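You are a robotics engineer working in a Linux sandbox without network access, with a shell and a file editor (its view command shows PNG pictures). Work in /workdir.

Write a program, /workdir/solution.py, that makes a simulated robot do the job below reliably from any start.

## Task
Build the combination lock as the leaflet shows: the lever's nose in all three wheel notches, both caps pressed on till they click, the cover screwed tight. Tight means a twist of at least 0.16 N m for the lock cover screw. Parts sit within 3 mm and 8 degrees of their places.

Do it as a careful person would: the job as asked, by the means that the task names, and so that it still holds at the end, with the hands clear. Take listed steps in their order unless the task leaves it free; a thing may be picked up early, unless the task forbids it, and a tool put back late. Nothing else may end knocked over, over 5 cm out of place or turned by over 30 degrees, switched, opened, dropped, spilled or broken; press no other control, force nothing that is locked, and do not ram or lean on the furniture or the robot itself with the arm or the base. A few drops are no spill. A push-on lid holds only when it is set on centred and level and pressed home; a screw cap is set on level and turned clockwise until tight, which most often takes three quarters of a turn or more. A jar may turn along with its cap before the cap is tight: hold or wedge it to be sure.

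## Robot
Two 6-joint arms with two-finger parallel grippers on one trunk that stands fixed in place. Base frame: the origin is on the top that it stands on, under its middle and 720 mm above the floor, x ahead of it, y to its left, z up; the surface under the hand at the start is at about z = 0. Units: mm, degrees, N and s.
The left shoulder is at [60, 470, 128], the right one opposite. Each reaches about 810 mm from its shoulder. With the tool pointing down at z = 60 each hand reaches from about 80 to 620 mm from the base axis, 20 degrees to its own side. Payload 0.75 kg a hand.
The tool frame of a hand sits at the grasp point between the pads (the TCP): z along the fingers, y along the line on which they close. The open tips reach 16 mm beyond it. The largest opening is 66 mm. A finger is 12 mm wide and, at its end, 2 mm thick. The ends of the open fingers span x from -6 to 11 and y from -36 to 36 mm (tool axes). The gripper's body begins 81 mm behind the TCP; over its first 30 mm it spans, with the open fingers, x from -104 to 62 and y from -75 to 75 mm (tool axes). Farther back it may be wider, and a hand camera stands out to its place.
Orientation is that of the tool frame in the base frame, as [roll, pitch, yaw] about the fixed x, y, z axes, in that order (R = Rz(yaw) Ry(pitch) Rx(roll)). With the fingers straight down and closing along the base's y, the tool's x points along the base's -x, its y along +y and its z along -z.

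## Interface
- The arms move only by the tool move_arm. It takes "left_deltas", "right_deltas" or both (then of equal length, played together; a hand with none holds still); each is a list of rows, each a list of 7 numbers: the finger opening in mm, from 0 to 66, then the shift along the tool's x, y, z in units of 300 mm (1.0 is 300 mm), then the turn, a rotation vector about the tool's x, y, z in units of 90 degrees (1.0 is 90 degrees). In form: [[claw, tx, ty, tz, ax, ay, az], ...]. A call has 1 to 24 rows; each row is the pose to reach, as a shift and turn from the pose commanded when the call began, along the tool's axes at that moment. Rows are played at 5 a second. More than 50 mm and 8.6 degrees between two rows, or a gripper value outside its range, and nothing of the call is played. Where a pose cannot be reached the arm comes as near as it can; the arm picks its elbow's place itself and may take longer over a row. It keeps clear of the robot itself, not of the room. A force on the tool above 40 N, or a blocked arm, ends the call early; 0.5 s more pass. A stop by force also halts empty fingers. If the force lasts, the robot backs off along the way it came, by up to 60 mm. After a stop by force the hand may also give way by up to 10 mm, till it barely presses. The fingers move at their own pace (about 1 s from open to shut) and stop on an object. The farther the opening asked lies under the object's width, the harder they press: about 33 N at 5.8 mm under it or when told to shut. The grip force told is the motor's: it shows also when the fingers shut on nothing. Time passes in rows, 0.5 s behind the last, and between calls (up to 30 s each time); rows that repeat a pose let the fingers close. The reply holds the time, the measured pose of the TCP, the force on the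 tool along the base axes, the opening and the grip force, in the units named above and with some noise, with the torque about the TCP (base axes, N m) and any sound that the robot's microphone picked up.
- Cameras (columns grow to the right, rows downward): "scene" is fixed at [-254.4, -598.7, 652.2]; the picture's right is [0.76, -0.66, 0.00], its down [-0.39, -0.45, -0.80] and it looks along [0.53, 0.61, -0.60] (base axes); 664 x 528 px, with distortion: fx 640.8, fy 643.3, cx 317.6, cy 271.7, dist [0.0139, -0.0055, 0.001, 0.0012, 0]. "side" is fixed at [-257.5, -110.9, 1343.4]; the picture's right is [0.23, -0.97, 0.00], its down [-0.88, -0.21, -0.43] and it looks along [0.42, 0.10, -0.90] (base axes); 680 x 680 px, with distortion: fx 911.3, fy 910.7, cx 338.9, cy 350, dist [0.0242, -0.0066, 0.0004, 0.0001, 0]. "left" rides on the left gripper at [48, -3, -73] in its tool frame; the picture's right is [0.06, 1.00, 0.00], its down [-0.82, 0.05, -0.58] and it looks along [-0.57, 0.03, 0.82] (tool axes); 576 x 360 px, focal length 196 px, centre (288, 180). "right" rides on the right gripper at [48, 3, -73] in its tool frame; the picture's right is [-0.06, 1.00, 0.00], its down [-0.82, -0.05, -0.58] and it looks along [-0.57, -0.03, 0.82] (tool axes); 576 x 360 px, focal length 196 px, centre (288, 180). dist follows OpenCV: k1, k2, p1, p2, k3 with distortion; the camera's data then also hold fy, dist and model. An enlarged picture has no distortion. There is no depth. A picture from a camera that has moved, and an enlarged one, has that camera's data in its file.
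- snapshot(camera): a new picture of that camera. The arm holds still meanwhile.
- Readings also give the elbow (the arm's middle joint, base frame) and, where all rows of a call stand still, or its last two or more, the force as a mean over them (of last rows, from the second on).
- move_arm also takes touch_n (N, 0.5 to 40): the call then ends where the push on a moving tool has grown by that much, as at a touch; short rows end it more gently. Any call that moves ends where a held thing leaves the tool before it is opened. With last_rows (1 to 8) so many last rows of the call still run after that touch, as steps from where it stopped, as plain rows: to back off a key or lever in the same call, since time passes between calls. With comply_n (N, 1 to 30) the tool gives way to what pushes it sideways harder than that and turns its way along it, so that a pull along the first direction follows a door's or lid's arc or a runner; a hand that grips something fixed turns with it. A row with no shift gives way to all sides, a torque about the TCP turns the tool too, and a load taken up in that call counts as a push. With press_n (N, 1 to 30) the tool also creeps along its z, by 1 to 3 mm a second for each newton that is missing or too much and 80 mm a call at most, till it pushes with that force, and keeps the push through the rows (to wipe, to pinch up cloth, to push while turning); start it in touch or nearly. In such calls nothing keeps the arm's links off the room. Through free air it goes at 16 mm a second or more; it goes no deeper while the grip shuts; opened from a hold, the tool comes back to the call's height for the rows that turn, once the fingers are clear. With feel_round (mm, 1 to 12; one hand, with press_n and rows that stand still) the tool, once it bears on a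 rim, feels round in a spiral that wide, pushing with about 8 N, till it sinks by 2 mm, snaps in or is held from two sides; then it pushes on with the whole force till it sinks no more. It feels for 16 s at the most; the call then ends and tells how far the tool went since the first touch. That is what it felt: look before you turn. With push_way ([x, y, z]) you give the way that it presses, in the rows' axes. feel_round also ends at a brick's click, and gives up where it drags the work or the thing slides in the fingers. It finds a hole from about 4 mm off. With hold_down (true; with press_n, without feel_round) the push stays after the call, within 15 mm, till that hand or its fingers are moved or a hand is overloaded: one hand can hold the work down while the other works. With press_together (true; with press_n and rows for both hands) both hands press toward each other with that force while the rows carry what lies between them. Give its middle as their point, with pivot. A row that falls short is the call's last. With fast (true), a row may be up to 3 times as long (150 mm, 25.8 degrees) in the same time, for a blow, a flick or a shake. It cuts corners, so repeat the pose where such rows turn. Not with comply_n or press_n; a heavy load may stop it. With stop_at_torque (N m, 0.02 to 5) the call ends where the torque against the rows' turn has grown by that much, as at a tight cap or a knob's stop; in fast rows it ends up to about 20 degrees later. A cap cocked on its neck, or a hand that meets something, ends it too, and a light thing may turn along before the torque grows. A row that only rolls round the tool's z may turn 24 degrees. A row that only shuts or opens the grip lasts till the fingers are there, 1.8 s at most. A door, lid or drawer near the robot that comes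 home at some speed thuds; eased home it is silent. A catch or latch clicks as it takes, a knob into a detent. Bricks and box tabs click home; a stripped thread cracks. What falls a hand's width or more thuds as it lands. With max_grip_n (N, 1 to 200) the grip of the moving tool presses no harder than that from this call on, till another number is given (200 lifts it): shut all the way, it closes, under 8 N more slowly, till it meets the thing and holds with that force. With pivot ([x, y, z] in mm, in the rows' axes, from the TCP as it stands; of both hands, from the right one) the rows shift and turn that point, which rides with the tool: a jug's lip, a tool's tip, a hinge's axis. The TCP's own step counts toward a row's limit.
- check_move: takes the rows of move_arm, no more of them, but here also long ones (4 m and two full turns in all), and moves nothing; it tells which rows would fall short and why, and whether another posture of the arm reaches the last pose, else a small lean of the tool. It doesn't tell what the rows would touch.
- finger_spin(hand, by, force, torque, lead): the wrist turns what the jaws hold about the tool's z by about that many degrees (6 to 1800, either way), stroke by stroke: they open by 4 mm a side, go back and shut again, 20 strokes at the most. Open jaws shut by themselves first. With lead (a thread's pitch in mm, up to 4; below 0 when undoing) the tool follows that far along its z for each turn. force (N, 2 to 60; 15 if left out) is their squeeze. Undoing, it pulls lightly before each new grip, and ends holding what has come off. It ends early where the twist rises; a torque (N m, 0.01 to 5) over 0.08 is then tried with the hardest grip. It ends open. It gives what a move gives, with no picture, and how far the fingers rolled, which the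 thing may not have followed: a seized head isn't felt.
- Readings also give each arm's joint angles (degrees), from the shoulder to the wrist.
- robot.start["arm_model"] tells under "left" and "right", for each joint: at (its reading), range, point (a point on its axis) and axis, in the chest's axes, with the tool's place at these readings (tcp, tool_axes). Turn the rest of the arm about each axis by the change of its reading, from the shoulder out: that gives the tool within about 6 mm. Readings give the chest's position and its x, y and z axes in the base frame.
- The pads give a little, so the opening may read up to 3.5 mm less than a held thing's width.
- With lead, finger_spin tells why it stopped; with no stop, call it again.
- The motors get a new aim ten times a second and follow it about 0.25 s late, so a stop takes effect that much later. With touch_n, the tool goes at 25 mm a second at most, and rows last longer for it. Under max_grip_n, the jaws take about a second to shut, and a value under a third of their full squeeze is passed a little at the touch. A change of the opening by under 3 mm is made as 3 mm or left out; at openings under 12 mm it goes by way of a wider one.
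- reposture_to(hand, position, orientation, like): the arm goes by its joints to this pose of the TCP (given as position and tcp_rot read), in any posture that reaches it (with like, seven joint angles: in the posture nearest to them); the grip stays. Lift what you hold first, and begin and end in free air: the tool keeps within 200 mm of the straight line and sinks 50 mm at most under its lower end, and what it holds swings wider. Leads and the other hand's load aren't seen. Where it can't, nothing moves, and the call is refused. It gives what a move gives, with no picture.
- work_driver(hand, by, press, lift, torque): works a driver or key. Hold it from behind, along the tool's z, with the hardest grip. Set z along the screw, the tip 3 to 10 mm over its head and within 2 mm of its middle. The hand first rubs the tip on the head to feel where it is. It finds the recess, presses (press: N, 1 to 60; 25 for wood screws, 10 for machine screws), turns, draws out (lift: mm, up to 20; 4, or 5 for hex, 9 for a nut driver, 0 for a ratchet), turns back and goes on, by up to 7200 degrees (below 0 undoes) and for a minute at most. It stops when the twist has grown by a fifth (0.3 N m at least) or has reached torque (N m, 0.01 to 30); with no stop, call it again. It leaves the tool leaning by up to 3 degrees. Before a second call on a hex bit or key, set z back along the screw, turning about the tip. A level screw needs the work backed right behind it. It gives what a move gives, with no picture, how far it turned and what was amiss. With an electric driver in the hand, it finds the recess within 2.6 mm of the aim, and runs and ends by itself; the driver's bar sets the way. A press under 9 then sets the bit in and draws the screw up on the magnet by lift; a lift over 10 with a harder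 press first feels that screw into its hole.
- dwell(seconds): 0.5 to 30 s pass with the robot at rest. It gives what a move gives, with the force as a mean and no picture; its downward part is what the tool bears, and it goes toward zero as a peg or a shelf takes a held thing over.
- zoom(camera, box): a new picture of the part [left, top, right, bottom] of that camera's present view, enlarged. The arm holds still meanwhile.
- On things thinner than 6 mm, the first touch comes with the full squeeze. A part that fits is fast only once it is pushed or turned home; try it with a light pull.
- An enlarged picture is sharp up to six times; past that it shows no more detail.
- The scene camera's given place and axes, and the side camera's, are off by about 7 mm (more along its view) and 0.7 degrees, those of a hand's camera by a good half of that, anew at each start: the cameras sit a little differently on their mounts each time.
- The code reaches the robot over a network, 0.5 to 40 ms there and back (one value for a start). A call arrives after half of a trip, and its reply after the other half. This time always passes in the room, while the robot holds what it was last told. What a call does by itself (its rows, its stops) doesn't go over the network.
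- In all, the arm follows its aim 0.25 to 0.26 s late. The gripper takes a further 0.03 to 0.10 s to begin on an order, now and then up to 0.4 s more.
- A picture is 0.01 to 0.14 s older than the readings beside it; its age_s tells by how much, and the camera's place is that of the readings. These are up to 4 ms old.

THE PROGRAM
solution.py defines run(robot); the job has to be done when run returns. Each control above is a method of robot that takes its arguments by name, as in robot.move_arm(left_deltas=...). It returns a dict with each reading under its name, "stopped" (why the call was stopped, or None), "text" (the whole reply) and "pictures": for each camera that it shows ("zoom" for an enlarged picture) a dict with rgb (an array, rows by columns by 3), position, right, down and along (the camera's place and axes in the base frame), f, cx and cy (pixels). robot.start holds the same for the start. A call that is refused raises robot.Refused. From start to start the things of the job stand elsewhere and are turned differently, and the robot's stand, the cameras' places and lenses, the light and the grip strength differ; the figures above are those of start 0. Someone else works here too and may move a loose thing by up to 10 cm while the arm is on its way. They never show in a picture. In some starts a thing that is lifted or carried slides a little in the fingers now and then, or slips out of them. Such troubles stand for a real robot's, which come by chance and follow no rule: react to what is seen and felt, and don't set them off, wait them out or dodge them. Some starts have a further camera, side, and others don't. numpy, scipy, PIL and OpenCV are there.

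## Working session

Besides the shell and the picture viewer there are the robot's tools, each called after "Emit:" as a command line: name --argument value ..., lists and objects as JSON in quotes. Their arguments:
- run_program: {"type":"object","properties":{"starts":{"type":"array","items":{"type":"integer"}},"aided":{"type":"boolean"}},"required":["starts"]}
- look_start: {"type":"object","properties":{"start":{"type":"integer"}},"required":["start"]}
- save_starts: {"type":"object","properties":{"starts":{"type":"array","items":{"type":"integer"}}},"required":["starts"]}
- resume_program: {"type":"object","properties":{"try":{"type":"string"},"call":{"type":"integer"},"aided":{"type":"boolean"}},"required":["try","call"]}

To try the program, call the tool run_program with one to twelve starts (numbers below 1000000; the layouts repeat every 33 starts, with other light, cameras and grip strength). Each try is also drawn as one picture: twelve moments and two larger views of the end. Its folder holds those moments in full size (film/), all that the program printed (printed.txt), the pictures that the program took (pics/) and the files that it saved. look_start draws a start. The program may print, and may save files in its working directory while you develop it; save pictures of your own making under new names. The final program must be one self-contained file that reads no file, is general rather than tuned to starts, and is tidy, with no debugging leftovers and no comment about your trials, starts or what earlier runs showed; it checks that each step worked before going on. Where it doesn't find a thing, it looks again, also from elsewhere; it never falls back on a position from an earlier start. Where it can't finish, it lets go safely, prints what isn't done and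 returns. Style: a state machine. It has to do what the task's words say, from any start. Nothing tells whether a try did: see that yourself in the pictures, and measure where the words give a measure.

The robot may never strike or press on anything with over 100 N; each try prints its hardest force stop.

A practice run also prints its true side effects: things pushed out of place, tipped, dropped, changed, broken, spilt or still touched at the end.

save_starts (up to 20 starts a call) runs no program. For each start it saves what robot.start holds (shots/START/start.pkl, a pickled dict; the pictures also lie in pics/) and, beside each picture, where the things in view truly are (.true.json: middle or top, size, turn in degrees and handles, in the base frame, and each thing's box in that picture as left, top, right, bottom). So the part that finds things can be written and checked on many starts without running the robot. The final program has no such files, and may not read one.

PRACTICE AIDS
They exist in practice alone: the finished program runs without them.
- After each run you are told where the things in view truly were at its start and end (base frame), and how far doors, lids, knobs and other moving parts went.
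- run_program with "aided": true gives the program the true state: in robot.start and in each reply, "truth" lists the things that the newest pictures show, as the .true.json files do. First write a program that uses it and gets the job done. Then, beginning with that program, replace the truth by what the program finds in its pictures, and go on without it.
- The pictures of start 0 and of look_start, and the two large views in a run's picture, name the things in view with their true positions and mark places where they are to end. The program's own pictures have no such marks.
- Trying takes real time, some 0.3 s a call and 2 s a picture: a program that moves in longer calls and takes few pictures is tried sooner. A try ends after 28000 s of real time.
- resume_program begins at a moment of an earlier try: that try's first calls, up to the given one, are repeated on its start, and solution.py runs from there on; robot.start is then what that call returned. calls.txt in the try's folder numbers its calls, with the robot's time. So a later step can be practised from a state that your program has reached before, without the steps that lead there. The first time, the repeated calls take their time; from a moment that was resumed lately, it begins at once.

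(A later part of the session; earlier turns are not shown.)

```bash
cd /workdir; cat src/75_handling.py; cat src/60_space.py
```

```text
# ---------------------------------------------------------------- motions and sightings that the states share

LOW_WAYS, HIGH_WAYS = (0, 70, 110, 150, 190, 230, 270, 310), (130, 190, 230, 70, 0)
WIGGLES = [(3, 0, 0), (-3, 0, 0), (0, 1.5, 0), (0, -1.5, 0), (0, 0, 1.5), (0, 0, -1.5),
           (6, 0, 0), (-6, 0, 0), (0, 0, 0)]
STAR = np.vstack([np.eye(3), -np.eye(3)])


def look(arm, shape, pose, margin):
    """A picture that is enlarged round a thing."""
    return take_view(arm, (apply(pose, shape.corners)[:, None] + margin * STAR).reshape(-1, 3))


def likeliest(fits, lead=0.03):
    """The first of some fits, unless another is clearly better."""
    return max(fits, key=lambda found: found.score + lead * (found is fits[0]))


class Handling:
    """The arms, the bench and the part in hand."""

    def __init__(self, robot):
        self.link = Link(robot)
        self.arms = Arm(self.link, 'left'), Arm(self.link, 'right')
        self.bench = Bench()
        self.space = self.bench.space()
        self.part = self.move = None
        self.gripped = self.held = None     # the part's pose on the tool, as taken and as last seen
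        self.seat = None                    # its place in the lock, turned the way it is held
        self.nudge = np.zeros(2)
        self.felt_home = False              # whether the fingers took it all the way down

    @property
    def arm(self):
        return self.move.arm

    @property
    def lock(self):
        return self.bench.lock.pose

    @property
    def others(self):
        return self.bench.others(self.part)

    def partner(self, arm):
        return self.arms[arm is self.arms[0]]

    def travel(self, arm, T, load=None):
        """Take the hand, and the points of what it holds, to a pose by a clear way."""
        if not arm.in_step:
            arm.regain_step()
        if load is None:
            path = self.space.route(arm, T, hand_points(arm.opening), HIGH_WAYS)
        else:
            path = self.space.route(arm, T, np.vstack([hand_points(self.move.width), load]), LOW_WAYS)
        arm.trim = np.zeros(6)
        if not arm.follow((path[:1], 25), (path[1:-1], 40), (path[-1:], 18)):
            raise Trouble('the arm was stopped on its way')

    def park(self, arm):
        if norm(arm.pose[:3, 3] - parking(arm)[:3, 3]) > 30:
            self.travel(arm, parking(arm))

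    def hover(self, arm, T, opening):
        arm.opening = opening
        self.travel(arm, shift(z=14) @ T)
        arm.land(T, 1.0, tries=1)

    def rise(self, arm, height):
        T = arm.forward(arm.aim)
        if not arm.go(arm.forward(raised(arm, T, T[Z, 3] + height)), 12):
            raise Trouble('the arm was stopped while rising')

    def holding(self):
        return self.held is not None and self.arm.read('grip_width') > 2

    def check_hold(self):
        if not self.holding():
            raise Trouble(f'the {self.part.name} is not in the fingers')

    def carry(self, goal):
        self.travel(self.arm, goal @ inv(self.held), apply(self.held, self.part.shape.skin))
        self.check_hold()

    def let_go(self):
        self.held = None
        self.arm.grip(jaw_opening(self.move.width))
        self.rise(self.arm, HOVER)

    def underside(self):
        return apply(self.arm.pose @ self.held, self.part.shape.corners)[:, Z].min()

    def feel_down(self):
        """Lower what is held until it rests on something."""
        arm = self.arm
        for _ in range(int(self.underside() / 5) + 1):
            if not arm.go(shift(z=-5) @ arm.forward(arm.aim), 5) or (arm.pose - arm.forward(arm.aim))[Z, 3] > 5:
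                break

    def stations(self):
        return self.space.stations(self.part.kind, placed([self.bench.tray]))

    def least_lift(self, T, most):
        """How little above a pose the fingers have room to open."""
        lifts = np.arange(0, most + 0.1, 0.5)
        free = np.isfinite(self.space.crowding(shift(z=lifts - 0.8) @ T, hand_points(jaw_opening(self.move.width))))
        return lifts[free.argmax()] if free.any() else most

    def sight_lock(self, *views):
        """Correct the lock's place by a picture from where the hand is."""
        lid = next((part for part in self.bench.parts if part.kind is cover and part.fitted), None)
        shape, place, lift = (COVER, lid.seat, 0.05) if lid else (BASE, np.eye(4), 2)
        views = [look(self.arm, shape, self.lock @ place, 0), *views]
        others = self.others + placed([self.part])
        found = likeliest([fit(shape, self.lock @ place, views, (reach, reach, lift, 0.002, 0.002, 0.6), reach,
                               others=others, slack=0.05) for reach in (2, 6)])
        if found.seen > 100:
            if found.score < 0.3:
                raise Trouble('the lock is not where it was')
            self.bench.place_lock(found.pose @ inv(place))

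    def sight_held(self):
        """Measure how the part sits in the fingers, where it may have slid down, and where the lock is."""
        part = self.part
        part.pose = self.arm.pose @ self.held
        view = look(self.arm, part.shape, part.pose, 10)
        view.gap = self.move.width + 2
        if part.kind is not cover:
            self.sight_lock(view)
        fits = [fit(part.shape, shift(z=-slid) @ view.tool @ self.gripped, [view], (1.0, 0.15, 0.6, 0.3, 1.5, 1.5), 1.5,
                    axes=view.tool) for slid in ((0,) if part.kind is screw else (0, 3, 6))]
        found = likeliest(fits)
        if found.score < 0.4:
            found = likeliest([found, fit(part.shape, found.pose, [view], (2, 1.5, 0.6, 1, 3, 4), 3, axes=view.tool)])
        note('  HELD', pose_step(inv(view.tool) @ found.pose @ inv(self.gripped)), [round(f.score, 2) for f in fits]) #dev
        if found.score < 0.25:
            raise Trouble(f'the {part.name} sits askew in the fingers')
        self.held = inv(view.tool) @ found.pose

    def sight_seated(self, least=0.3):
        """The pose of the part where it was let go in the lock, and its height over the seat."""
        part = self.part
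        part.pose = self.lock @ self.seat
        view = look(self.arm, part.shape, part.pose, 10)
        if part.kind is not cover:
            self.sight_lock(view)
        seat = self.lock @ self.seat
        fits = [fit(part.shape, shift(z=high) @ seat, [view], (0.4, 0.4, 2, 1.5, 1.5, 4), 2.0, others=self.others)
                for high in (0, 4, 8)]
        found = likeliest(fits, 0.2 if self.felt_home else 0.03)
        note('SEATED', part.name, pose_step(inv(seat) @ found.pose), [round(f.score, 2) for f in fits]) #dev
        if found.score < least:
            raise Strayed(f'the {part.name} is not in the lock')
        part.pose = found.pose
        return view, part.middle[Z] - apply(seat, part.shape.middle)[Z]

    def home(self, height=0.0):
        """The tool's pose with the held part over its seat."""
        return shift(*self.nudge, height) @ self.lock @ self.seat @ inv(self.held)

    def height(self):
        """How far the held part is above its seat."""
        return (self.arm.pose @ self.held - self.lock @ self.seat)[Z, 3]

    def lower(self, height, beyond=0.0):
        """Lower the held part, aiming up to `beyond` deeper if it lags; tells whether it went along."""
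        for deeper in np.arange(0, beyond + 1, 4):
            moved = self.arm.go(self.home(height - deeper), 3)
            note('  push', round(height, 1), int(deeper), self.arm.pose[:3, 3] - self.home(height)[:3, 3], self.arm.read('wrist_force'), self.arm.read('grip_width')) #dev
            self.check_hold()
            if not moved or self.height() < height + 3:
                return moved
        return False

    def wiggle(self, beyond):
        """Turn and shift the part a little while it is pushed down; tells whether it came free."""
        axis, stuck = self.lock @ self.seat, self.height()
        for turn, x, y in WIGGLES:
            self.arm.go(axis @ shift(x, y) @ rot(Z, turn) @ inv(axis) @ self.home(stuck - 3 - beyond), 2)
            note('  wiggle', turn, x, y, round(self.height() - stuck, 1), self.arm.read('wrist_force')) #dev
            if self.height() < stuck - 2.5:
                return True
        return False

    def sight_driver(self, *views):
        """Measure how the screwdriver sits in the fingers; it may have slid along its axis or sagged."""
        views = [look(self.arm, DRIVER, self.arm.pose @ self.held, 10), *views]
        for view in views:
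            view.gap = self.move.width + 2
        tool = views[0].tool
        pose = tool @ self.held
        found = likeliest([fit(DRIVER, pose @ shift(z=slid), views, (3, 1, 3, 1.5, 3, 1), 4, axes=tool, slack=0.05)
                           for slid in (0, -6, 6, 12, 18)])
        self.part.pose = fit(DRIVER, found.pose, views, (2, 1, 2, 1.5, 2, 1), 1, axes=tool, slack=0.05).pose
        note('  driver in hand', pose_step(inv(pose) @ self.part.pose), round(found.score, 2)) #dev
        self.held = inv(tool) @ self.part.pose

    def present(self, pose):
        """Hold the screwdriver out for the other hand."""
        self.carry(shift(z=14) @ pose)
        self.arm.land(pose @ inv(self.held), 2, tries=1)
        self.sight_driver()

    def take_over(self, move, back):
        """Let the other hand take the screwdriver, coming at it along its fingers from `back` away."""
        giver, taker = self.arm, move.arm
        self.space = self.bench.space()
        self.hover(taker, self.part.pose @ move.grip @ shift(z=-back), jaw_opening(move.width) + 4)
        pose = giver.pose @ self.held
        fingers = finger_shape(round(giver.read('grip_width'), 1)), giver.pose
        view = look(taker, DRIVER, pose, 10)
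        found = fit(DRIVER, pose, [view], (2, 2, 1, 1.5, 1.5, 0.01), 4, axes=pose, others=[fingers])
        note('  in giver', pose_step(inv(pose) @ found.pose), round(found.score, 2)) #dev
        grasp = found.pose @ move.grip
        reached = taker.go(grasp @ shift(z=-back), 8) and taker.go(grasp @ shift(z=-25), 8)
        taker.learn_trim(1.0)
        if not (reached and taker.go(grasp, 5) and 17 < taker.grip(0) < 36):
            taker.grip(jaw_opening(move.width) + 4)
            taker.go(grasp @ shift(z=-back), 8)
            raise Trouble('the second hand did not get hold of the screwdriver')
        giver.grip(jaw_opening(self.move.width) + 4)
        self.move, self.held, self.gripped = move, inv(move.grip), inv(move.grip)
        giver.go(giver.forward(giver.aim) @ shift(z=-100), 12)
        self.park(giver)
        self.space = self.bench.space(self.part)
        self.check_hold()

    def driving_pose(self, head):
        """The screwdriver's pose on a screw head, as upright as the arm can hold it, the wrist wound back."""
        arm = self.arm
        for lean in np.arange(0, 15, 1.0):
            poses = shift(*head) @ rot(Z, heading(head - arm.shoulder)) @ rot(Y, -lean) @ rot(Z, np.arange(0, 360, 10))
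            wound = abs(np.nan_to_num(arm.inverse(poses @ inv(self.held))[:, 5], nan=999) + 140 * arm.sign)
            pose = poses[wound.argmin()]
            if np.isfinite(self.space.posture_cost(arm, shift(z=np.array([0, 24])) @ pose @ inv(self.held))).all():
                return pose
        raise Trouble('a screw is out of reach for the screwdriver')


# ---------------------------------------------------------------- free space and planning in it

CELL, MAP_CORNER, MAP_SHAPE = 1.5, np.array([-150.0, -570.0]), (560, 880)
LEVELS = np.r_[0:30:2, 30:102:3, 102:200:12, 230, 600]
HOVER, MOVE_COST = 45.0, 3.0
BEST_UPWARD = np.array([0.12, 0, -1])   # in tool axes: a slight lean puts the camera more nearly overhead


def map_cells(points):
    cells = np.clip(np.rint((points[..., :2] - MAP_CORNER) / CELL), 0, np.subtract(MAP_SHAPE, 1)).astype(int)
    return cells[..., 0], cells[..., 1]


def draw_solids(things):
    """A height map of (shape, pose) pairs."""
    height = np.zeros(MAP_SHAPE, np.float32)
    solids = [apply(pose, solid) for shape, pose in things for solid in shape.solids]
    for solid in sorted(solids, key=lambda corners: corners[:, Z].max()):
        outline = cv2.convexHull(np.rint(16 * (solid[:, 1::-1] - MAP_CORNER[::-1]) / CELL).astype(np.int32))
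        cv2.fillConvexPoly(height, outline, float(solid[:, Z].max()), shift=4)
    return height


def reshaped(mask, operation, deep, wide):
    """A mask on the map, opened, closed or grown with an oval of this size."""
    oval = cv2.getStructuringElement(cv2.MORPH_ELLIPSE, (int(wide / CELL) | 1, int(deep / CELL) | 1))
    return cv2.morphologyEx(mask.astype(np.uint8), operation, oval)


def footprints(things, grow):
    return reshaped(draw_solids(things) > 0, cv2.MORPH_DILATE, 2 * grow + 1, 2 * grow + 1)


def robot_body():
    """The room that the robot keeps free round its mast and shoulders."""
    shape = Shape(50.0)
    for radius, top in ((56, 70), (38, 110), (20, 590)):
        shape.lathe((radius, 0), (radius, top))
    for side, (radius, top) in product((-1, 1), ((118, 80), (88, 130), (50, 190))):
        shape.lathe((radius, 0), (radius, top), at=(60, 470 * side))
    return shape, np.eye(4)


def clears_mast(arm, tools, opening):
    """Whether the robot lets its fingertips come down here; it goes by its own, uncorrected readings."""
    tips = np.vstack([finger_corners(opening, side)[0] for side in (-1, 1)])
    return norm(apply(arm.told_pose(arm.inverse(tools) - arm.offset), tips)[..., :2], axis=-1).min(-1) > 61


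def lattice(near, far, counts):
    """Points that fill the block between two four-cornered sections."""
    u, v, w = (t[:, None] for t in grid(*[np.linspace(0, 1, count) for count in counts]))
    a, b, c, d = near[:, None] * (1 - w) + far[:, None] * w
    return (a * (1 - u) + b * u) * (1 - v) + (d * (1 - u) + c * u) * v


@lru_cache(maxsize=None)
def hand_points(opening):
    """Points that fill the fingers and the gripper's body, in the tool's frame."""
    blocks = []
    for side in (-1, 1):
        tip, knuckle, root, _ = finger_corners(opening, side)
        blocks += [lattice(tip, knuckle, (4, 2, 10)), lattice(knuckle, root, (5, 3, 4))]
    for spans in HOUSING:
        blocks.append(np.transpose(grid(*[np.linspace(a, b, int((b - a) / 22) + 2) for a, b in spans])))
    return np.vstack(blocks)


class Space:
    """Where things stand, as heights and as the room to the side at each level."""

    def __init__(self, obstacles, things):
        self.height = np.maximum(obstacles, draw_solids([robot_body(), *things]))
        self.shunned = []   # tool poses near which something went wrong
        self.rooms = np.array([(4 * CELL * np.minimum(cv2.distanceTransform(
            (self.height <= level).astype(np.uint8), cv2.DIST_L2, 5), 42)).astype(np.uint8) for level in LEVELS])

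    def room(self, points, below=0.0):
        """How far points, lowered by `below`, are from the nearest thing beside them."""
        cells, z = map_cells(points), points[..., Z] - below
        level = np.minimum(np.searchsorted(LEVELS, z), len(LEVELS) - 1)
        return np.where(z >= self.height[cells], self.rooms[level, *cells] / 4, 0)

    def crowding(self, tools, points, margin=0.0):
        """0 where points that ride with the tool have ample room, up to 1 where little; inf where they hit."""
        back = np.maximum(FINGER_TIP - points[:, Z], 0)
        spare = self.room(apply(tools, points), 0.3 + 0.05 * back + margin) - (0.5 + 0.05 * back + margin)
        tight = (1 - spare / (4 + 0.08 * back)).max(-1, initial=0)
        return np.where(tight < 1, tight ** 2, np.inf)

    def posture_cost(self, arm, tools):
        """How awkward tool poses are for an arm; inf where it cannot take them."""
        joints = np.nan_to_num(arm.inverse(tools), nan=999)
        slack = np.minimum(joints - JOINT_LOW, JOINT_HIGH - joints)
        cost = (2 * np.clip(1 - slack / 30, 0, 1) ** 2 + (joints * [0, 0, 0, 1 / 120, 0, 1 / 250]) ** 2).sum(-1)
        elbow_room = self.room(arm.frames(joints)[0][..., :3, 3])
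        return np.where((slack > 0).all(-1) & (elbow_room > 40), cost, np.inf)

    def hand_cost(self, arm, tools, openings):
        """The cost of bringing an open hand down to each of some tool poses."""
        cost = np.maximum(self.posture_cost(arm, tools), self.posture_cost(arm, shift(z=HOVER + 15) @ tools))
        for opening in set(openings):
            rows = np.flatnonzero((openings == opening) & np.isfinite(cost))
            for chunk in np.array_split(rows, len(rows) // 500 + 1):
                cost[chunk] += np.where(clears_mast(arm, tools[chunk], opening),
                                        4 * self.crowding(tools[chunk], hand_points(opening)), np.inf)
        for pose in self.shunned:
            probes = apply(tools, 20 * np.eye(3)) - apply(pose, 20 * np.eye(3))
            cost += 2 * np.exp(-(probes ** 2).sum((1, 2)) / 300)
        return cost

    def clearings(self, count, keep_off):
        """Level, open spots between the arms where a part can be set down."""
        x, y = grid(np.arange(90, 400, 10), np.arange(-160, 260, 10))
        cells = map_cells(np.c_[x, y])
        spots = np.c_[x, y, self.height[cells]]
        level = (ndimage.minimum_filter(self.height, 41)[cells] > spots[:, Z] - 1) & (spots[:, Z] < 15)
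        level &= footprints(keep_off, 25)[cells] == 0
        room = np.minimum(self.room(spots, -2), 60) + 0.5 * self.room(spots, -40)
        worth = np.where(level & (self.room(spots, -2) > 28), room - 0.3 * norm(spots[:, :2] - (130, 10), axis=1), -1e9)
        chosen = []
        while len(chosen) < count and worth.max() > -1e9:
            chosen.append(spots[worth.argmax()])
            worth[norm(spots - chosen[-1], axis=1) < 50] = -1e9
        return chosen

    def bears(self, shape, pose):
        """Whether a thing has a level floor under it and some room round it."""
        points = apply(pose, shape.skin)
        points[:, Z] = points[:, Z].min() + 2
        return np.ptp(self.height[map_cells(points)]) < 1 and self.room(points).min() > 8

    def stations(self, kind, keep_off):
        """Poses in which a part can be let go over a clearing."""
        poses = [shift(*spot + 1.5 * UP) @ rest for spot in self.clearings(4, keep_off)
                 for rest in kind.attitudes(30, kind.topples)]
        return [pose for pose in poses if self.bears(kind.shape, pose)]

    def vantages(self, arm, point):
        """Tool poses from which the hand's camera sees a point from near by and from up to three sides."""
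        tools, way, slant = camera_poses(arm, point, 180)
        cost = self.hand_cost(arm, tools, np.full(len(tools), WIDE_OPEN)) + abs(slant - 25) / 8
        chosen = []
        while len(chosen) < 3 and np.isfinite(cost.min()):
            best = cost.argmin()
            chosen.append(tools[best])
            cost[abs(wrap(way - way[best])) < 80] = np.inf
        return chosen

    def route(self, arm, T, points, heights):
        """Waypoints to a pose, at the first of some heights that keeps the points of hand and load clear."""
        goal = arm.inverse(T)
        ends = arm.forward(np.array([arm.aim, goal]))
        probes = np.vstack([np.zeros(3), points[points[:, Z] > -10][::12]])
        middle = arm.inverse(shift(300, -150 * arm.sign, 220) @ DOWN)
        for margin, via, height in product((14, 4), ([], [middle]), heights):
            first, last = (raised(arm, end, height) for end in ends)
            path = np.array([arm.aim, first, *via, last, goal])
            if np.isnan(path).any():
                continue
            tools = arm.forward(arm.between(path, 15))
            away = norm((apply(tools, probes)[:, None] - apply(ends, probes))[..., :2], axis=-1).max(2).min(1)
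            tools, margins = tools[away > 6], np.minimum(margin, 0.4 * (away[away > 6, None] - 6))
            if np.isfinite(self.crowding(tools, points, margins) + self.posture_cost(arm, tools)).all():
                return path[1:]
        raise Trouble('there is no clear way')


def camera_poses(arm, point, distance):
    """Tool poses that show a point above the fingers, with the side and the slant from which each looks."""
    yaw, way, slant = grid(np.arange(0, 360, 15), np.arange(0, 360, 30), (8, 18, 28))
    looks = rot(Z, way) @ rot(Y, slant) @ rot(Z, yaw - way) @ DOWN @ shift(z=-distance) @ rot(Y, 10)
    return shift(*point) @ looks @ shift(*-arm.mount[:3, 3]), way, slant


def raised(arm, T, height):
    """Joints for a pose lifted to at least `height`, drawn in if the arm is too short."""
    if T[Z, 3] >= height:
        return arm.inverse(T)
    T = shift(z=height - T[Z, 3]) @ T
    wrist = apply(T, (0, 0, -HAND_LENGTH)) - arm.shoulder
    excess = max(norm(wrist[:2]) - np.sqrt(595 ** 2 - wrist[Z] ** 2), 0)
    return arm.inverse(shift(*-excess * unit(wrist[:2])) @ T)


def jaw_opening(width):
    return np.minimum(np.ceil(width + 10), WIDE_OPEN)


@dataclass
class Move:
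    """One pick and place: the part's pose at both ends and the tool's pose on the part."""
    arm: Arm
    start: np.ndarray
    goal: np.ndarray
    grip: np.ndarray
    width: float
    final: bool = False
    cost: float = 0.0


def grip_costs(space, arm, kind, poses, tilt_scale):
    """For each pose of a part and each grip the least cost, and the spin of the part that gives it."""
    turned = poses[:, None] @ kind.spins
    upward = np.einsum('psi,gij->psgj', turned[..., Z, :3], kind.grips[:, :3, :3])
    tilt, roll = angle_between(upward, -UP), 90 - angle_between(upward, np.eye(3)[Y])
    least_roll = abs(roll).min((1, 2), keepdims=True)
    pose, spin, grip = index = np.nonzero((tilt < 58) & (abs(roll) < least_roll + 8))
    cost = np.full(tilt.shape, np.inf)
    cost[index] = (space.hand_cost(arm, turned[pose, spin] @ kind.grips[grip], jaw_opening(kind.widths[grip]))
                   + (angle_between(upward[index], BEST_UPWARD) / tilt_scale) ** 2 + (roll[index] / 15) ** 2
                   + kind.costs[grip])
    return cost.min(1), cost.argmin(1)


def plan_retreat(space, move, kind, stations):
    """Where to set down a part that is in hand: on a clearing, else where it came from."""
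    poses = np.array([move.start, *(station @ spin for station in stations for spin in kind.spins)])
    tools = poses @ move.grip
    cost = (angle_between(tools[:, :3, Z], -UP) / 35) ** 2
    rows = np.flatnonzero((cost < 2.7) & (abs(tools[:, Z, Y]) < 0.3))
    cost = cost[rows] + space.hand_cost(move.arm, tools[rows], np.full(len(rows), jaw_opening(move.width)))
    cost[rows == 0] += 4 * MOVE_COST
    return poses[rows[cost.argmin()]] if np.isfinite(cost).any() else move.start


def plan_move(space, arms, finishers, kind, pose, seat, awkward, stations):
    """The first move of the cheapest chain that takes a part to its seat, by way of `stations` if need be.

    A part that lies awkwardly is better set down first.
    """
    poses = np.array([pose, *stations, seat])
    tables = []
    for arm in arms:
        loose, seated = grip_costs(space, arm, kind, poses[:-1], 35), grip_costs(space, arm, kind, poses[-1:], 14)
        tables.append([np.vstack(pair) for pair in zip(loose, seated)])
    cost, spin = map(np.array, zip(*tables))
    for a, arm in enumerate(arms):     # the farther an arm stretches, the less finely it moves
        cost[a, -1] += (norm((seat[:3, 3] - arm.shoulder)[:2]) / 500) ** 4 if arm in finishers else np.inf
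    to_go = np.r_[np.full(len(poses) - 1, np.inf), 0]
    fees = MOVE_COST * np.array([1 + 3 * kind.leans(station) for station in stations])
    for _ in range(4):
        onward = cost + to_go[:, None]
        to_go[1:-1] = fees + (cost + onward.min(1, keepdims=True)).min((0, 2))[1:-1]
    onward[:, -1] += 4 * MOVE_COST * awkward
    total = MOVE_COST + cost[:, :1] + onward
    a, goal, g = np.unravel_index(total.argmin(), total.shape)
    return Move(arms[a], poses[0] @ kind.spins[spin[a, 0, g]], poses[goal] @ kind.spins[spin[a, goal, g]],
                kind.grips[g], kind.widths[g], goal == len(poses) - 1, total[a, goal, g])
```

```bash
cd /workdir; cat dev/ctx.py; ls -d */042* runs/042* tries/042* 2>/dev/null | head -20; cat /tmp/e6.py
```

```text
"""replay context of a dev run: R = Run('028_start3'); R.job(call), R.view(job, call), R.lines(regex)"""
from dev.off import *
import core, gzip, re
class _U(pickle.Unpickler):
    def persistent_load(s, k): return vars(core).get(k)
    def find_class(s, m, n): return getattr(core, n) if not m.startswith(('numpy', 'collections', 'builtins')) else super().find_class(m, n)
class Run:
    def __init__(s, run):
        s.d = d = '/workdir/runs/' + run; s.L = L = pickle.load(open(d + '/log.pkl', 'rb'))
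        fs = sorted((f for f in glob.glob(d + '/pics/*.png') if '/000_' not in f), key=lambda f: int(os.path.basename(f).split('_')[0]))
        s.files = dict(zip([i for i, l in enumerate(L) if l[0] in ('snapshot', 'zoom')], fs))
        s.states = sorted(int(f.split('_')[-1][:-4]) for f in glob.glob(d + '/state_*.pkl'))
        s.notes = [(int(l[1:l.index(']')]), l[l.index(']') + 1:].strip()) for l in open(d + '/notes.txt') if re.match(r'\[\d+\]', l)]
    def lines(s, pat): return [(n, l) for n, l in s.notes if re.search(pat, l)]
    def job(s, call):
        n = max(k for k in s.states if k <= call)
        with gzip.open(f'{s.d}/state_{n}.pkl') as f: job = _U(f).load()[0]
        for a in job.arms:
            if not hasattr(a, 'stand'): a.stand = shift(*a.shoulder)
        job.link.reading = s.reading(call); return job
    def reading(s, call): return next(r for n, kw, r in s.L[call::-1] if 'left_position' in r)
    def view(s, job, call):
        n, kw, r = s.L[call]; job.link.reading = s.reading(call)
        p = dict(list(r['pictures'].values())[0]); p['rgb'] = cv2.imread(s.files[call])[..., ::-1].copy()
        return View(job.arms[kw['camera'] == 'right'], p)
def overlay(v, things, others=()):
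    im = np.clip(v.rgb[..., ::-1] * min(2., 110 / np.median(v.rgb)), 0, 255).astype('uint8').copy()
    for shape, pose in things:
        for p in seen_edges(shape, pose, v, others)[1]: cv2.circle(im, tuple((p * 16).astype(int)), 10, (0, 255, 0), -1, cv2.LINE_AA, 4)
    return im
def survey_views(R, k=0):
    """calibrated views of the k-th survey of a run (cached)"""
    ends = [n for n, l in R.notes if l.startswith('CAL')]; begins = [n for n, l in R.notes if l.startswith('== survey')]
    end = ends[k]; begin = max(b for b in begins if b < end)
    job = R.job(min(s for s in R.states if s >= end)) if any(s >= end for s in R.states) else R.job(end)
    path = f'/tmp/sv_{os.path.basename(R.d)}_{k}.pkl'; calls = [i for i in range(begin, end + 1) if R.L[i][0] == 'zoom']
    if k and R.L[begin][0] == 'zoom': calls = calls[1:]
    if os.path.exists(path):
        arms, cors = pickle.load(open(path, 'rb'))
        for a, d in zip(job.arms, arms): a.offset, a.mount, a.stand = d
        views = [R.view(job, i) for i in calls]
        for v, c in zip(views, cors): v.correction = c; v.update()
    else:
        for a in job.arms: a.mount = a.told_mount
        views = [R.view(job, i) for i in calls]; calibrate(job.arms, views)
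        pickle.dump(([(a.offset, a.mount, a.stand) for a in job.arms], [v.correction for v in views]), open(path, 'wb'))
    return job, views
runs/042_start33
runs/042_start33
runs/042_start35
runs/042_start35
runs/042_start39
runs/042_start39
runs/042_start40
runs/042_start40
runs/042_start43
runs/042_start43
runs/042_start44
runs/042_start44
runs/042_start58
runs/042_start58
runs/042_start71
runs/042_start71
runs/042_start80
runs/042_start80
runs/042_start82
runs/042_start82
import sys; sys.path.insert(0,'/workdir')
from dev.ctx import *
import core
np.set_printoptions(precision=2, suppress=True, linewidth=200)
def pr(*a):
    if a[0]=='FOUND': print('FOUND',a[1],a[2][:4],np.round(a[3],1) if a[3] is not None else None)
    elif a[0] in ('PLAN','CLOSER'): print(*[np.round(x,1) if isinstance(x,np.ndarray) else x for x in a])
core.note = pr
for run,ks in eval(sys.argv[1]):
  R = Run(run)
  for k in ks:
    _, views = survey_views(R,k)
    arms=_.arms
    begin=[n for n,l in R.notes if l.startswith('== survey')][k]
    job=R.job(begin); 
    for a,b in zip(job.arms,arms): a.offset,a.mount,a.stand=b.offset,b.mount,b.stand
    t=time.time(); print('---',run,k,job.part.name)
    job.bench.take_stock(Survey(views), job.part); edge_maps.cache_clear()
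    print('took',round(time.time()-t), 'pose', None if job.part.pose is None else job.part.middle.round(), 'leads', np.round(job.part.leads).tolist())
    job.park=lambda arm: None; job.tries.clear(); job.looked_closer=False; t=time.time()
    try: print(job.plan().__name__, round(time.time()-t))
    except Trouble as e: print(e)
```

```bash
cd /workdir; cat src/20_arm.py; grep -n "driver\|DRIVER\|AXIAL\|HANDLE" src/50_parts.py
```

```text
# ---------------------------------------------------------------- arms

UPPER_ARM, FOREARM, HAND_LENGTH, ELBOW_CRANK = 305.9, 300.0, 199.74, 11.22
JOINT_LOW = np.array([-170, -100, 20, -110, 14, -170])
JOINT_HIGH = np.array([170, 66, 172, 110, 122, 170])
DEAD_BAND = np.array([0.3, 0.5, 0.5, 0.2, 0.2, 0.35])
RUN_UP = np.array([0.6, 0, 0, 1.0, 0, 1.0])
GIVE, LINK_WEIGHTS = 0.19e-3, np.array([5.6, 3.7, 6.3])    # degrees per N mm; N at elbow, wrist and tool
ROW_TURN, MAX_ROWS, WIDE_OPEN = 6.0, 24, 66.0


class Link:
    """The robot's controls, with the newest readings kept."""

    def __init__(self, robot):
        self.robot, self.reading, self.clicks = robot, robot.start, 0

    def call(self, control, **arguments):
        """Use a control, and count the clicks that are heard."""
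        try:
            reply = getattr(self.robot, control)(**arguments)
        except self.robot.Refused as refusal:
            raise Trouble(f'{control} was refused: {refusal}') from refusal
        if 'left_position' in reply:
            self.reading = reply
            self.clicks += any(line.startswith('heard') and ('snap' in line or 'click' in line)
                               for line in reply['text'].splitlines())
        return reply


class Arm:
    """One arm. Poses and joints are true ones, that is readings corrected by the calibration."""

    def __init__(self, link, side):
        self.link, self.side = link, side
        self.sign = -1 if side == 'left' else 1
        self.shoulder = np.array([60.0, -470.0 * self.sign, 128.0])
        self.stand = shift(*self.shoulder)      # where the shoulder truly is
        self.offset = np.zeros(6)
        self.trim = np.zeros(6)
        self.opening = WIDE_OPEN
        self.command = self.told_joints(self.read_pose())
        self.aim = self.command.copy()
        self.in_step = False
        picture = link.reading['pictures'][side]
        self.lens = np.array([picture['cx'], picture['cy'], picture['f']], float)
        self.frame = np.array(np.shape(picture['rgb'])[1::-1])
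        self.told_mount = inv(self.read_pose()) @ told_camera(picture)
        self.mount = self.told_mount.copy()

    def frames(self, joints):
        """Poses of the shoulder, the elbow, the wrist's three joints and the tool."""
        q = np.moveaxis(np.asarray(joints, float), -1, 0)
        waist = self.stand @ rot(Z, self.sign * q[0])
        elbow = waist @ rot(Y, q[1] + ELBOW_CRANK) @ shift(z=UPPER_ARM)
        wrist = elbow @ rot(Y, q[2] - 90 - ELBOW_CRANK) @ shift(x=FOREARM)
        hand = wrist @ rot(X, self.sign * q[3]) @ rot(Y, q[4]) @ rot(X, self.sign * q[5])
        return elbow, wrist, hand @ rot(Y, 90) @ shift(z=HAND_LENGTH)

    def forward(self, joints):
        return self.frames(joints)[-1]

    def inverse(self, T):
        """Joints for tool poses, elbow up; NaN where out of reach."""
        T = inv(self.stand) @ T
        wrist = T[..., :3, 3] - HAND_LENGTH * T[..., :3, Z]
        out, high = norm(wrist[..., :2], axis=-1), wrist[..., Z]
        span = np.hypot(out, high)
        cosine = (UPPER_ARM ** 2 + span ** 2 - FOREARM ** 2) / (2 * UPPER_ARM * span)
        lean = np.arctan2(out, high) - np.arccos(np.where(abs(cosine) < 1, cosine, np.nan))
        pitch = np.degrees(np.arctan2(UPPER_ARM * np.cos(lean) - high, out - UPPER_ARM * np.sin(lean)))
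        W = rot(Y, -pitch) @ rot(Z, -heading(wrist)) @ T @ rot(Y, -90)
        second = np.degrees(lean) - ELBOW_CRANK
        return np.stack([self.sign * heading(wrist), second, pitch + 90 - second,
                         self.sign * np.degrees(np.arctan2(W[..., 1, 0], -W[..., 2, 0])),
                         np.degrees(np.arccos(np.clip(W[..., 0, 0], -1, 1))),
                         self.sign * np.degrees(np.arctan2(W[..., 0, 1], W[..., 0, 2]))], -1)

    def read(self, name):
        return self.link.reading[f'{self.side}_{name}']

    def read_pose(self):
        turn = Rotation.from_euler('xyz', self.read('tcp_rot'), degrees=True)
        return make_pose(self.read('position'), turn.as_matrix())

    def told_joints(self, T):
        """The joint readings that go with a tool pose as the robot tells it."""
        return self.inverse(self.stand @ shift(*-self.shoulder) @ T)

    def told_pose(self, readings):
        return shift(*self.shoulder) @ inv(self.stand) @ self.forward(readings)

    @property
    def joints(self):
        return self.told_joints(self.read_pose()) + self.offset

    @property
    def pose(self):
        return self.forward(self.joints)

    def command_for(self, joints, push=0.0):
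        """The command under which the soft arm hangs at these joints and pushes straight down."""
        frames = self.frames(joints + np.vstack([np.zeros(6), 0.1 * np.eye(6)]))
        energy = sum(weight * frame[:, Z, 3] for weight, frame in zip(LINK_WEIGHTS - (0, 0, push), frames))
        return joints - self.offset + self.trim + GIVE * (energy[1:] - energy[0]) / np.radians(0.1)

    def send(self, commands, **options):
        """Play joint commands as rows; tells whether all of them were played."""
        for first in range(0, len(commands), MAX_ROWS):
            chunk = np.array(commands[first:first + MAX_ROWS])
            steps = pose_step(inv(self.forward(self.command)) @ self.forward(chunk))
            rows = [[float(self.opening), *map(float, step / ([300] * 3 + [90] * 3))] for step in steps]
            reply = self.link.call('move_arm', **{f'{self.side}_deltas': rows}, **options)
            self.command = chunk[-1]
            if reply['stopped'] or 'out of reach' in reply['text']:
                self.lose_step()
                return False
        return True

    def lose_step(self):
        """After a stop the robot holds the arm where it is; count further rows from there."""
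        self.aim = self.joints
        self.command, self.in_step = self.command_for(self.aim), False

    def regain_step(self):
        """In free air, give the arm an absolute command so that relative rows add up again."""
        self.aim, self.trim = self.joints, np.zeros(6)
        self.command = self.command_for(self.aim)
        T = self.told_pose(self.command)
        angles = Rotation.from_matrix(T[:3, :3]).as_euler('xyz', degrees=True)
        self.link.call('reposture_to', hand=self.side, position=T[:3, 3].tolist(),
                       orientation=angles.tolist(), like=np.insert(self.command, 2, 0).tolist())
        self.in_step = True

    def between(self, path, speed):
        """Joints along a path of waypoints, at most `speed` mm or a row's turn apart."""
        fine = np.vstack([np.linspace(a, b, 8, endpoint=False) for a, b in zip(path, path[1:])] + [path[-1]])
        poses = self.forward(fine)
        steps = pose_step(inv(poses[:-1]) @ poses[1:])
        effort = np.maximum(norm(steps[:, :3], axis=1) / speed, norm(steps[:, 3:], axis=1) / ROW_TURN)
        clock = np.r_[0, np.cumsum(effort + 1e-9)]
        ticks = np.linspace(0, clock[-1], int(np.ceil(clock[-1])) + 1)[1:]
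        return np.array([np.interp(ticks, clock, joint) for joint in fine.T]).T

    def follow(self, *legs, push=0.0):
        """Play legs of (waypoints, speed), leading each moving joint by its friction."""
        commands, drive = [], np.zeros(6)
        for waypoints, speed in legs:
            if np.isnan(waypoints).any():
                raise Trouble('a pose is out of reach')
            for aim in self.between(np.vstack([self.aim, waypoints]), speed):
                drive, self.aim = np.clip(drive + (aim - self.aim) / 0.1, -1, 1), aim
                commands.append(self.command_for(aim, push) + DEAD_BAND * drive)
        return self.send(commands + commands[-1:])

    def straight(self, start, end):
        """Waypoints on the line between two poses."""
        step = pose_step(inv(start) @ end)
        count = int(norm(step[:3]) / 12) + 1
        return self.inverse(np.array([start @ small_pose(step * k / count) for k in range(1, count + 1)]))

    def go(self, T, speed, push=0.0):
        return self.follow((self.straight(self.forward(self.aim), T), speed), push=push)

    def come_down(self, T, clear=0.0, speed=5.0):
        """Come down onto a pose, each joint from the same side every time and in line from `clear` above it."""
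        above, in_line = shift(z=clear + 14) @ T, shift(z=clear) @ T
        approach = self.straight(self.forward(self.aim), above)
        run_up = approach[-1:] - RUN_UP
        descent = np.vstack([self.straight(above, in_line), self.straight(in_line, T)])
        return self.follow((approach, 18), (run_up, 18), (descent, speed))

    def learn_trim(self, gain):
        self.trim -= np.clip(gain * (self.joints - self.aim), -1, 1)

    def land(self, T, tolerance, clear=0.0, tries=4):
        """Come down onto a pose in free air, again and again until it is met."""
        for attempt in range(tries):
            if not self.come_down(T, clear):
                raise Trouble('the arm met something on its way down')
            error = self.pose[:3, 3] - T[:3, 3]
            note('  land', error, (self.joints - self.aim)) #dev
            self.learn_trim(0.5 if attempt else 0.8)
            if norm(error * (1, 1, 0.7)) < tolerance:
                break

    def roll(self, degrees):
        """Turn the last joint alone."""
        steps = np.outer(np.linspace(0, degrees, int(abs(degrees) / 20) + 2)[1:], np.eye(6)[5])
        self.aim = self.aim + steps[-1]
        return self.send(self.command + steps)

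    def grip(self, opening):
        """Work the fingers on the spot; gives the opening they reach."""
        self.opening = float(np.clip(opening, 0, WIDE_OPEN))
        self.send([self.command] * 2)
        return self.read('grip_width')


def told_camera(picture):
    return make_pose(picture['position'], np.array([picture['right'], picture['down'], picture['along']]).T)


41:def driver_shape():
42:    """The screwdriver, standing on its tip."""
49:BASE, BOLT, LEVER, COVER, DRIVER = base_shape(), bolt_shape(), lever_shape(), cover_shape(), driver_shape()
136:driver = Kind(DRIVER, [grips((0, 0, 112), 27, (9, 6), (0,), (-116, -104, 104, 116))], (87,))
137:AXIAL_GRIP, HANDLE_WIDTH = shift(z=141) @ DOWN @ shift(x=-1), 32.0
```

```bash
cd /workdir; sed -n 36,50p src/50_parts.py; sed -n 75,140p src/50_parts.py; awk -F'[][]' '$2+0>=1040' runs/042_start86/notes.txt | grep -v "land " | cut -c1-230 | head -90
```

```text
    for x, y in PILLARS:
        shape.ring(3.4, 62, (x - 22, y))
    return shape


def driver_shape():
    """The screwdriver, standing on its tip."""
    shape = Shape(2.0).lathe((0.8, 0), (2.3, 5), (2.3, 99.5), smooth=True).ring(2.3, 12.7).ring(2.3, 99.5)
    shape.lathe((8.5, 99.5), (12.7, 102.5), (13.7, 107.5), (12.6, 118.5), (12.9, 124.3), smooth=True).ring(12.9, 124.3)
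    handle = (12.9, 124.3), (16, 142.5), (16.4, 162.5), (16.9, 185.2), (16.3, 192.5), (14.7, 198.7), (4, 202.2)
    return shape.lathe(*handle, smooth=True).ring(16.9, 185.2)


BASE, BOLT, LEVER, COVER, DRIVER = base_shape(), bolt_shape(), lever_shape(), cover_shape(), driver_shape()
WHEEL = notched(Shape(1.5).lathe((27, 0), (27, 5), gap=9.6).ring(14.2, 5).ring(6.45, 5))
    return poses, np.full(len(poses), width), costs


def end_grips(point, length, tilts):
    """Grips from the top to the bottom of a part, for moving it while it lies on its side."""
    poses, widths, costs = grips((0, 0, 0), length, (3,), tilts=tilts)
    return shift(*point) @ rot(X, 90) @ poses, widths, costs + 2


def round_grips(shape, height, depths):
    return [grips((0, 0, height), shape.breadth, depths, (0,)), end_grips(shape.middle, 2 * shape.middle[Z], (0,))]


class Kind:
    """A kind of part: its shape, the turns that leave it the same, how it can lie and be held."""

    def __init__(self, shape, holds=(), rests=(0,), round_=True, reversible=False, topples=()):
        self.shape, self.round = shape, round_
        self.topples = [self.grounded(rot(Y, turn)) for turn in topples]    # let go like this, it falls on its side
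        if holds:
            self.grips, self.widths, self.costs = (np.concatenate(column) for column in zip(*holds))
        self.spins = rot(Z, np.arange(0.0, 360, 15 if round_ else 360))
        if reversible:
            self.spins = np.vstack([self.spins, shape.flip @ self.spins])
        self.rests = [self.grounded(turn if np.ndim(turn) else rot(Y, turn)) for turn in rests]

    def grounded(self, turn):
        """The pose with this turn whose middle is over the origin and that touches the plane z = 0."""
        centred = shift(*-apply(turn, self.shape.middle)) @ turn
        return shift(z=-apply(centred, self.shape.corners)[:, Z].min()) @ centred

    def attitudes(self, step, more=()):
        """Its rests, turned about the vertical in steps."""
        return [rot(Z, turn) @ rest for rest in (*self.rests, *more)
                for turn in np.arange(0, 360, 360 if self.round and abs(rest[Z, Z]) > 0.999 else step)]

    def leans(self, pose):
        """Whether it lies otherwise than it would on a level floor."""
        return angle_between((np.array(self.rests)[:, None] @ self.spins)[..., Z, :3], pose[Z, :3]).min() > 5


RIM_TURNS = [turn for turn in range(0, 360, 10) if 25 < (turn + 90) % 180 < 155]
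wheel = Kind(WHEEL, [grips((0, 0, 2.5), 54, (7.5, 4.5, 1.9), RIM_TURNS, (-20, -10, 0, 10, 20))], round_=False)
spacer = Kind(SPACER, [grips((0, 0, 2), 24.8, (7, 4, 1.5), (0,), (-20, -10, 0, 10, 20))], reversible=True)
disc = Kind(DISC, [grips((0, 0, 3), 35.2, (7.5, 4.5, 2.4), (0,), (-20, -10, 0, 10, 20))])
post_cap = Kind(POST_CAP, round_grips(POST_CAP, 6.5, (4.5, 2.5)), (0, 90, 180))
lever_cap = Kind(LEVER_CAP, round_grips(LEVER_CAP, 6.5, (4.5, 2.5)), (0, 90, 180))
spring = Kind(SPRING, round_grips(SPRING, 9, (6.5, 4, 2)), (0, 90), reversible=True)
plunger = Kind(PLUNGER, round_grips(PLUNGER, 11, (7, 4, 2)), (0, 90, 180))
screw = Kind(SCREW, [grips((0, 0, 1.5), 11, (3.5, 2.5), (0,), across=(2, PAD_MIDDLE, 5.5)),
                     grips((0, 0, 1), 11.5, (3, 2), (0,), np.r_[-106:-40:15, 46:110:15], skews=(-25, 25)),
                     grips((0, 0, -4), 15.5, (2.4, 1.6), (0,), (-76, 76), (0.5, PAD_MIDDLE, 7.2), (-65, 65, 90)),
                     grips((0, 0, -6), 6, (1.5,), (0,), (-150, -135, 135, 150, 180))], (76, 180), topples=(105, 118))
bolt = Kind(BOLT, [*(grips((x, 0, 12), 24, (4,)) for x in (0, 10, 16, 22)),
                   grips((-0.2, 0, 13), 57.5, (3,), (90, 270), range(-130, 131, 5)),
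                   end_grips((10, 0, 8.75), 17.5, range(0, 360, 15))],
            (0, rot(X, 90), rot(X, -90), 90, 199), round_=False)
lever = Kind(LEVER, [grips((0, 0, 13), 17.8, (7, 3)), grips((8.5, 0, 11.5), 35, (3,), (90, 270)),
                     end_grips((0, 0, 11.5), 23, range(0, 360, 15))],
             (0, rot(X, 90), -90), round_=False, reversible=True)
cover = Kind(COVER, [grips((0, 0, 70), 28.2, (6,), range(0, 360, 15), (-10, 0, 10))], round_=False)
driver = Kind(DRIVER, [grips((0, 0, 112), 27, (9, 6), (0,), (-116, -104, 104, 116))], (87,))
AXIAL_GRIP, HANDLE_WIDTH = shift(z=141) @ DOWN @ shift(x=-1), 32.0
base, tray, board = (Kind(shape, round_=False) for shape in (BASE, TRAY, BOARD))

# Colours as logarithms of red over green, blue over green and green, all relative to the bench top.
[1115] CAL 0.21590362631540122 [array([-0.6 , -0.17, -0.14,  0.87, -0.03, -4.78]), array([-0.03, -0.13,  0.21,  1.31, -2.27, -3.41])] [array([ 0.02,  0.88, -0.04, -0.1 ,  0.22,  0.  ]), array([-0.01, -0.88, -0.22,  0.06,  0.02, -0
[1115] FOUND screwdriver [(356, 239, 0.74, 0.54)] [290.91 149.86   7.8  -40.1   80.16  42.27]
[1115] == choose screwdriver call 1115 t 2206.6 real 3405 cpu 326
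[1115] RSS 488
[1115] == plan screwdriver call 1115 t 2206.6 real 3405 cpu 326
[1115] == look_closer screwdriver call 1115 t 2206.6 real 3406 cpu 327
[1121] CLOSER screwdriver [351. 231.] 3 0.51 [290.8  149.73   7.55 -40.1   80.19  42.24]
[1121] == plan screwdriver call 1121 t 2236.8 real 3439 cpu 339
[1121] TROUBLE plan Trouble('no grip leads the screwdriver to its place')
[1121] == clear screwdriver call 1121 t 2236.8 real 3440 cpu 340
[1126] == survey screwdriver call 1126 t 2257.2 real 3455 cpu 340
[1126] RSS 488
[1215] CAL 0.22177832003370856 [array([-0.63, -0.12, -0.18,  0.84, -0.02, -4.72]), array([-0.04, -0.18,  0.11,  1.28, -2.17, -3.48])] [array([ 0.01,  0.63,  0.47, -0.13,  0.33,  0.  ]), array([-0.01, -0.63, -0.36, -0.02,  0.06, -0
[1215] == choose screwdriver call 1215 t 2428.1 real 3611 cpu 359
[1215] RSS 488
[1215] == plan screwdriver call 1215 t 2428.1 real 3611 cpu 359
[1215] TROUBLE plan Trouble('no grip leads the screwdriver to its place')
[1215] == clear screwdriver call 1215 t 2428.1 real 3612 cpu 360
[1219] == survey screwdriver call 1219 t 2447.5 real 3625 cpu 360
[1219] RSS 488
[1219] WATCHDOG
```

```bash
cd /workdir; grep -n "screwdriver" runs/042_start86/notes.txt | head -3; awk '/== choose screwdriver/{f=1} f' runs/042_start86/notes.txt | grep -v "land \|RSS" | cut -c1-200 | head -80
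```

```text
12:[95] FOUND screwdriver [(436, -127, 0.71, 0.57)] [ 434.92 -238.64    6.32  -66.46   67.43   70.05]
830:[847] == plan screwdriver call 847 t 1674.8 real 2793 cpu 274
831:[847] PLAN screwdriver right 11.3 final tilts [17, 44] [ 37.  31.  88.  17.  52. 118.] [ 53.   9.  93.  35.  46. 125.] pt [-105.17    0.    -20.3 ]
[960] == choose screwdriver call 960 t 1890.2 real 3008 cpu 299
[960] == plan screwdriver call 960 t 1890.2 real 3008 cpu 299
[960] PLAN screwdriver right 13.7 final tilts [17, 44] [ 36.  31.  88.  16.  51. 123.] [ 53.   9.  93.  36.  46. 125.] pt [-105.17    0.    -20.3 ]
[960] == approach screwdriver call 960 t 1890.2 real 3009 cpu 300
[964]   fit 225 DRIVER [ 0.36 -0.26 -0.06 -0.11  0.01  0.01] score 0.58 n 252
[964] AT screwdriver 0.58 252
[964] == grasp screwdriver call 964 t 1918.9 real 3025 cpu 300
[968]   grip 25.7 29.8 miss [ 0.05  0.   -1.67]
[969] == hand_over screwdriver call 969 t 1932.5 real 3034 cpu 300
[972]   fit 226 DRIVER [-0.49 -0.47  1.07 -0.16 -0.93  0.27] score 0.68 n 206
[972]   fit 227 DRIVER [ 5.48 -0.36  0.89 -0.11 -3.25  0.16] score 0.61 n 207
[972]   fit 228 DRIVER [-6.22 -0.46 -0.45 -0.16 -0.89  0.27] score 0.68 n 206
[972]   fit 229 DRIVER [-1.66 -0.32 -2.73 -0.1  -2.85  0.15] score 0.48 n 198
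[972]   fit 230 DRIVER [ 1.32 -0.35  0.11 -0.19  0.3   0.34] score 0.45 n 187
[972]   fit 231 DRIVER [-0.03 -0.    0.01  0.   -0.09 -0.  ] score 0.67 n 206
[972]   driver in hand [ 0.63 -1.   -0.23 -0.3  -1.02 -0.09] 0.68
[975]   fit 232 DRIVER [ 2.66  0.4  -1.   -1.35  1.85  0.  ] score 0.45 n 116
[975]   in giver [-0.61 -1.98 -0.92 -1.35  1.85  0.  ] 0.45
[982] == aim_driver screwdriver call 982 t 1958.9 real 3061 cpu 301
[986]   fit 233 DRIVER [ 1.92  0.46 -1.27 -2.   -1.36 -0.02] score 0.33 n 260
[986]   fit 234 DRIVER [ 1.72  0.88 -5.19 -2.87 -0.39 -0.01] score 0.39 n 273
[986]   fit 235 DRIVER [ 1.94 -0.72  1.11 -1.08 -1.58 -0.01] score 0.30 n 258
[986]   fit 236 DRIVER [ 2.51 -0.95  1.27 -1.03 -1.14 -0.01] score 0.24 n 259
[986]   fit 237 DRIVER [ 3.83 -1.23 -1.85 -1.01 -0.61 -0.  ] score 0.20 n 249
[986]   fit 238 DRIVER [ 0.05  0.16 -0.07 -0.12 -0.01 -0.  ] score 0.39 n 273
[986]   driver in hand [-6.31 -1.06 -0.6   0.4   2.99  0.01] 0.39
[986]   fit 239 SCREW [-0.86 -2.34 -0.   -0.   -0.    0.  ] score 0.73 n 126
[986]   tip in hand [1.06 6.31 0.6 ] head 0.73 [-0.86 -2.34 -0.  ]
[986] == engage screwdriver call 986 t 1966.0 real 3070 cpu 301
[986]   lean 0.0
[988]   on [ 0.93 -0.89  0.01] [6.5, -16.4, 6.2]
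[989]   in [ 0.21 -0.5  -0.88] [1.5, -5.8, 9.1]
[990] == tighten screwdriver call 990 t 1971.0 real 3081 cpu 301
[991]   >> move_arm stopped in row 12 (left hand): the torque grew by the amount asked; the commanded pose is now the measured one
[991] TIGHTEN True [-1.65  1.48 -2.19] turned -40.282871309142664 stopped in row 12 (left hand): the torque grew by the amount asked; the commanded pose is now the measured one
[993] == aim_driver screwdriver call 993 t 1977.2 real 3098 cpu 301
[998]   fit 240 DRIVER [-0.27  0.12 -0.45  0.6   0.09  0.  ] score 0.50 n 275
[998]   fit 241 DRIVER [-0.82 -0.1  -4.    0.57 -0.13  0.  ] score 0.46 n 274
[998]   fit 242 DRIVER [-0.03  0.37  4.27  0.59  0.07  0.  ] score 0.51 n 268
[998]   fit 243 DRIVER [ 1.53  0.42  4.53  0.54  1.29 -0.01] score 0.41 n 270
[998]   fit 244 DRIVER [ 1.58  0.3   1.54  0.56  1.21 -0.01] score 0.31 n 257
[998]   fit 245 DRIVER [-0.02  0.01  0.03 -0.01 -0.06  0.  ] score 0.50 n 275
[998]   driver in hand [ 0.89  0.24  0.42 -0.03 -0.59  0.  ] 0.5
[998]   fit 246 SCREW [-0.92 -2.13 -0.02  0.   -0.   -0.  ] score 0.74 n 112
[998]   tip in hand [0.82 5.39 0.23] head 0.74 [-0.92 -2.13 -0.02]
[998] == engage screwdriver call 998 t 1983.2 real 3107 cpu 302
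[998]   lean 0.0
[1003]   on [-1.23  0.23 -0.51] [6.0, -9.5, 3.1]
[1004]   in [-1.3   0.23 -0.59] [2.7, -5.3, 13.3]
[1005] == tighten screwdriver call 1005 t 1994.3 real 3122 cpu 302
[1008]   >> move_arm stopped in row 13 (left hand): the held thing left the tool; the commanded pose is now the measured one
[1008] TIGHTEN False [ -1.57   4.29 -10.08] turned -236.1185914005478 stopped in row 13 (left hand): the held thing left the tool; the commanded pose is now the measured one
[1009] TROUBLE tighten Trouble('the screwdriver is not in the fingers')
[1009] == put_back screwdriver call 1009 t 2013.6 real 3177 cpu 302
[1010] == clear screwdriver call 1010 t 2014.6 real 3179 cpu 302
[1018] == survey screwdriver call 1018 t 2027.1 real 3198 cpu 302
[1115] CAL 0.21590362631540122 [array([-0.6 , -0.17, -0.14,  0.87, -0.03, -4.78]), array([-0.03, -0.13,  0.21,  1.31, -2.27, -3.41])] [array([ 0.02,  0.88, -0.04, -0.1 ,  0.22,  0.  ]), array([-0.01, 
[1115] FOUND screwdriver [(356, 239, 0.74, 0.54)] [290.91 149.86   7.8  -40.1   80.16  42.27]
[1115] == choose screwdriver call 1115 t 2206.6 real 3405 cpu 326
[1115] == plan screwdriver call 1115 t 2206.6 real 3405 cpu 326
[1115] == look_closer screwdriver call 1115 t 2206.6 real 3406 cpu 327
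[1121] CLOSER screwdriver [351. 231.] 3 0.51 [290.8  149.73   7.55 -40.1   80.19  42.24]
[1121] == plan screwdriver call 1121 t 2236.8 real 3439 cpu 339
[1121] TROUBLE plan Trouble('no grip leads the screwdriver to its place')
[1121] == clear screwdriver call 1121 t 2236.8 real 3440 cpu 340
[1126] == survey screwdriver call 1126 t 2257.2 real 3455 cpu 340
[1215] CAL 0.22177832003370856 [array([-0.63, -0.12, -0.18,  0.84, -0.02, -4.72]), array([-0.04, -0.18,  0.11,  1.28, -2.17, -3.48])] [array([ 0.01,  0.63,  0.47, -0.13,  0.33,  0.  ]), array([-0.01, 
[1215] == choose screwdriver call 1215 t 2428.1 real 3611 cpu 359
[1215] == plan screwdriver call 1215 t 2428.1 real 3611 cpu 359
[1215] TROUBLE plan Trouble('no grip leads the screwdriver to its place')
[1215] == clear screwdriver call 1215 t 2428.1 real 3612 cpu 360
[1219] == survey screwdriver call 1219 t 2447.5 real 3625 cpu 360
[1219] WATCHDOG
```

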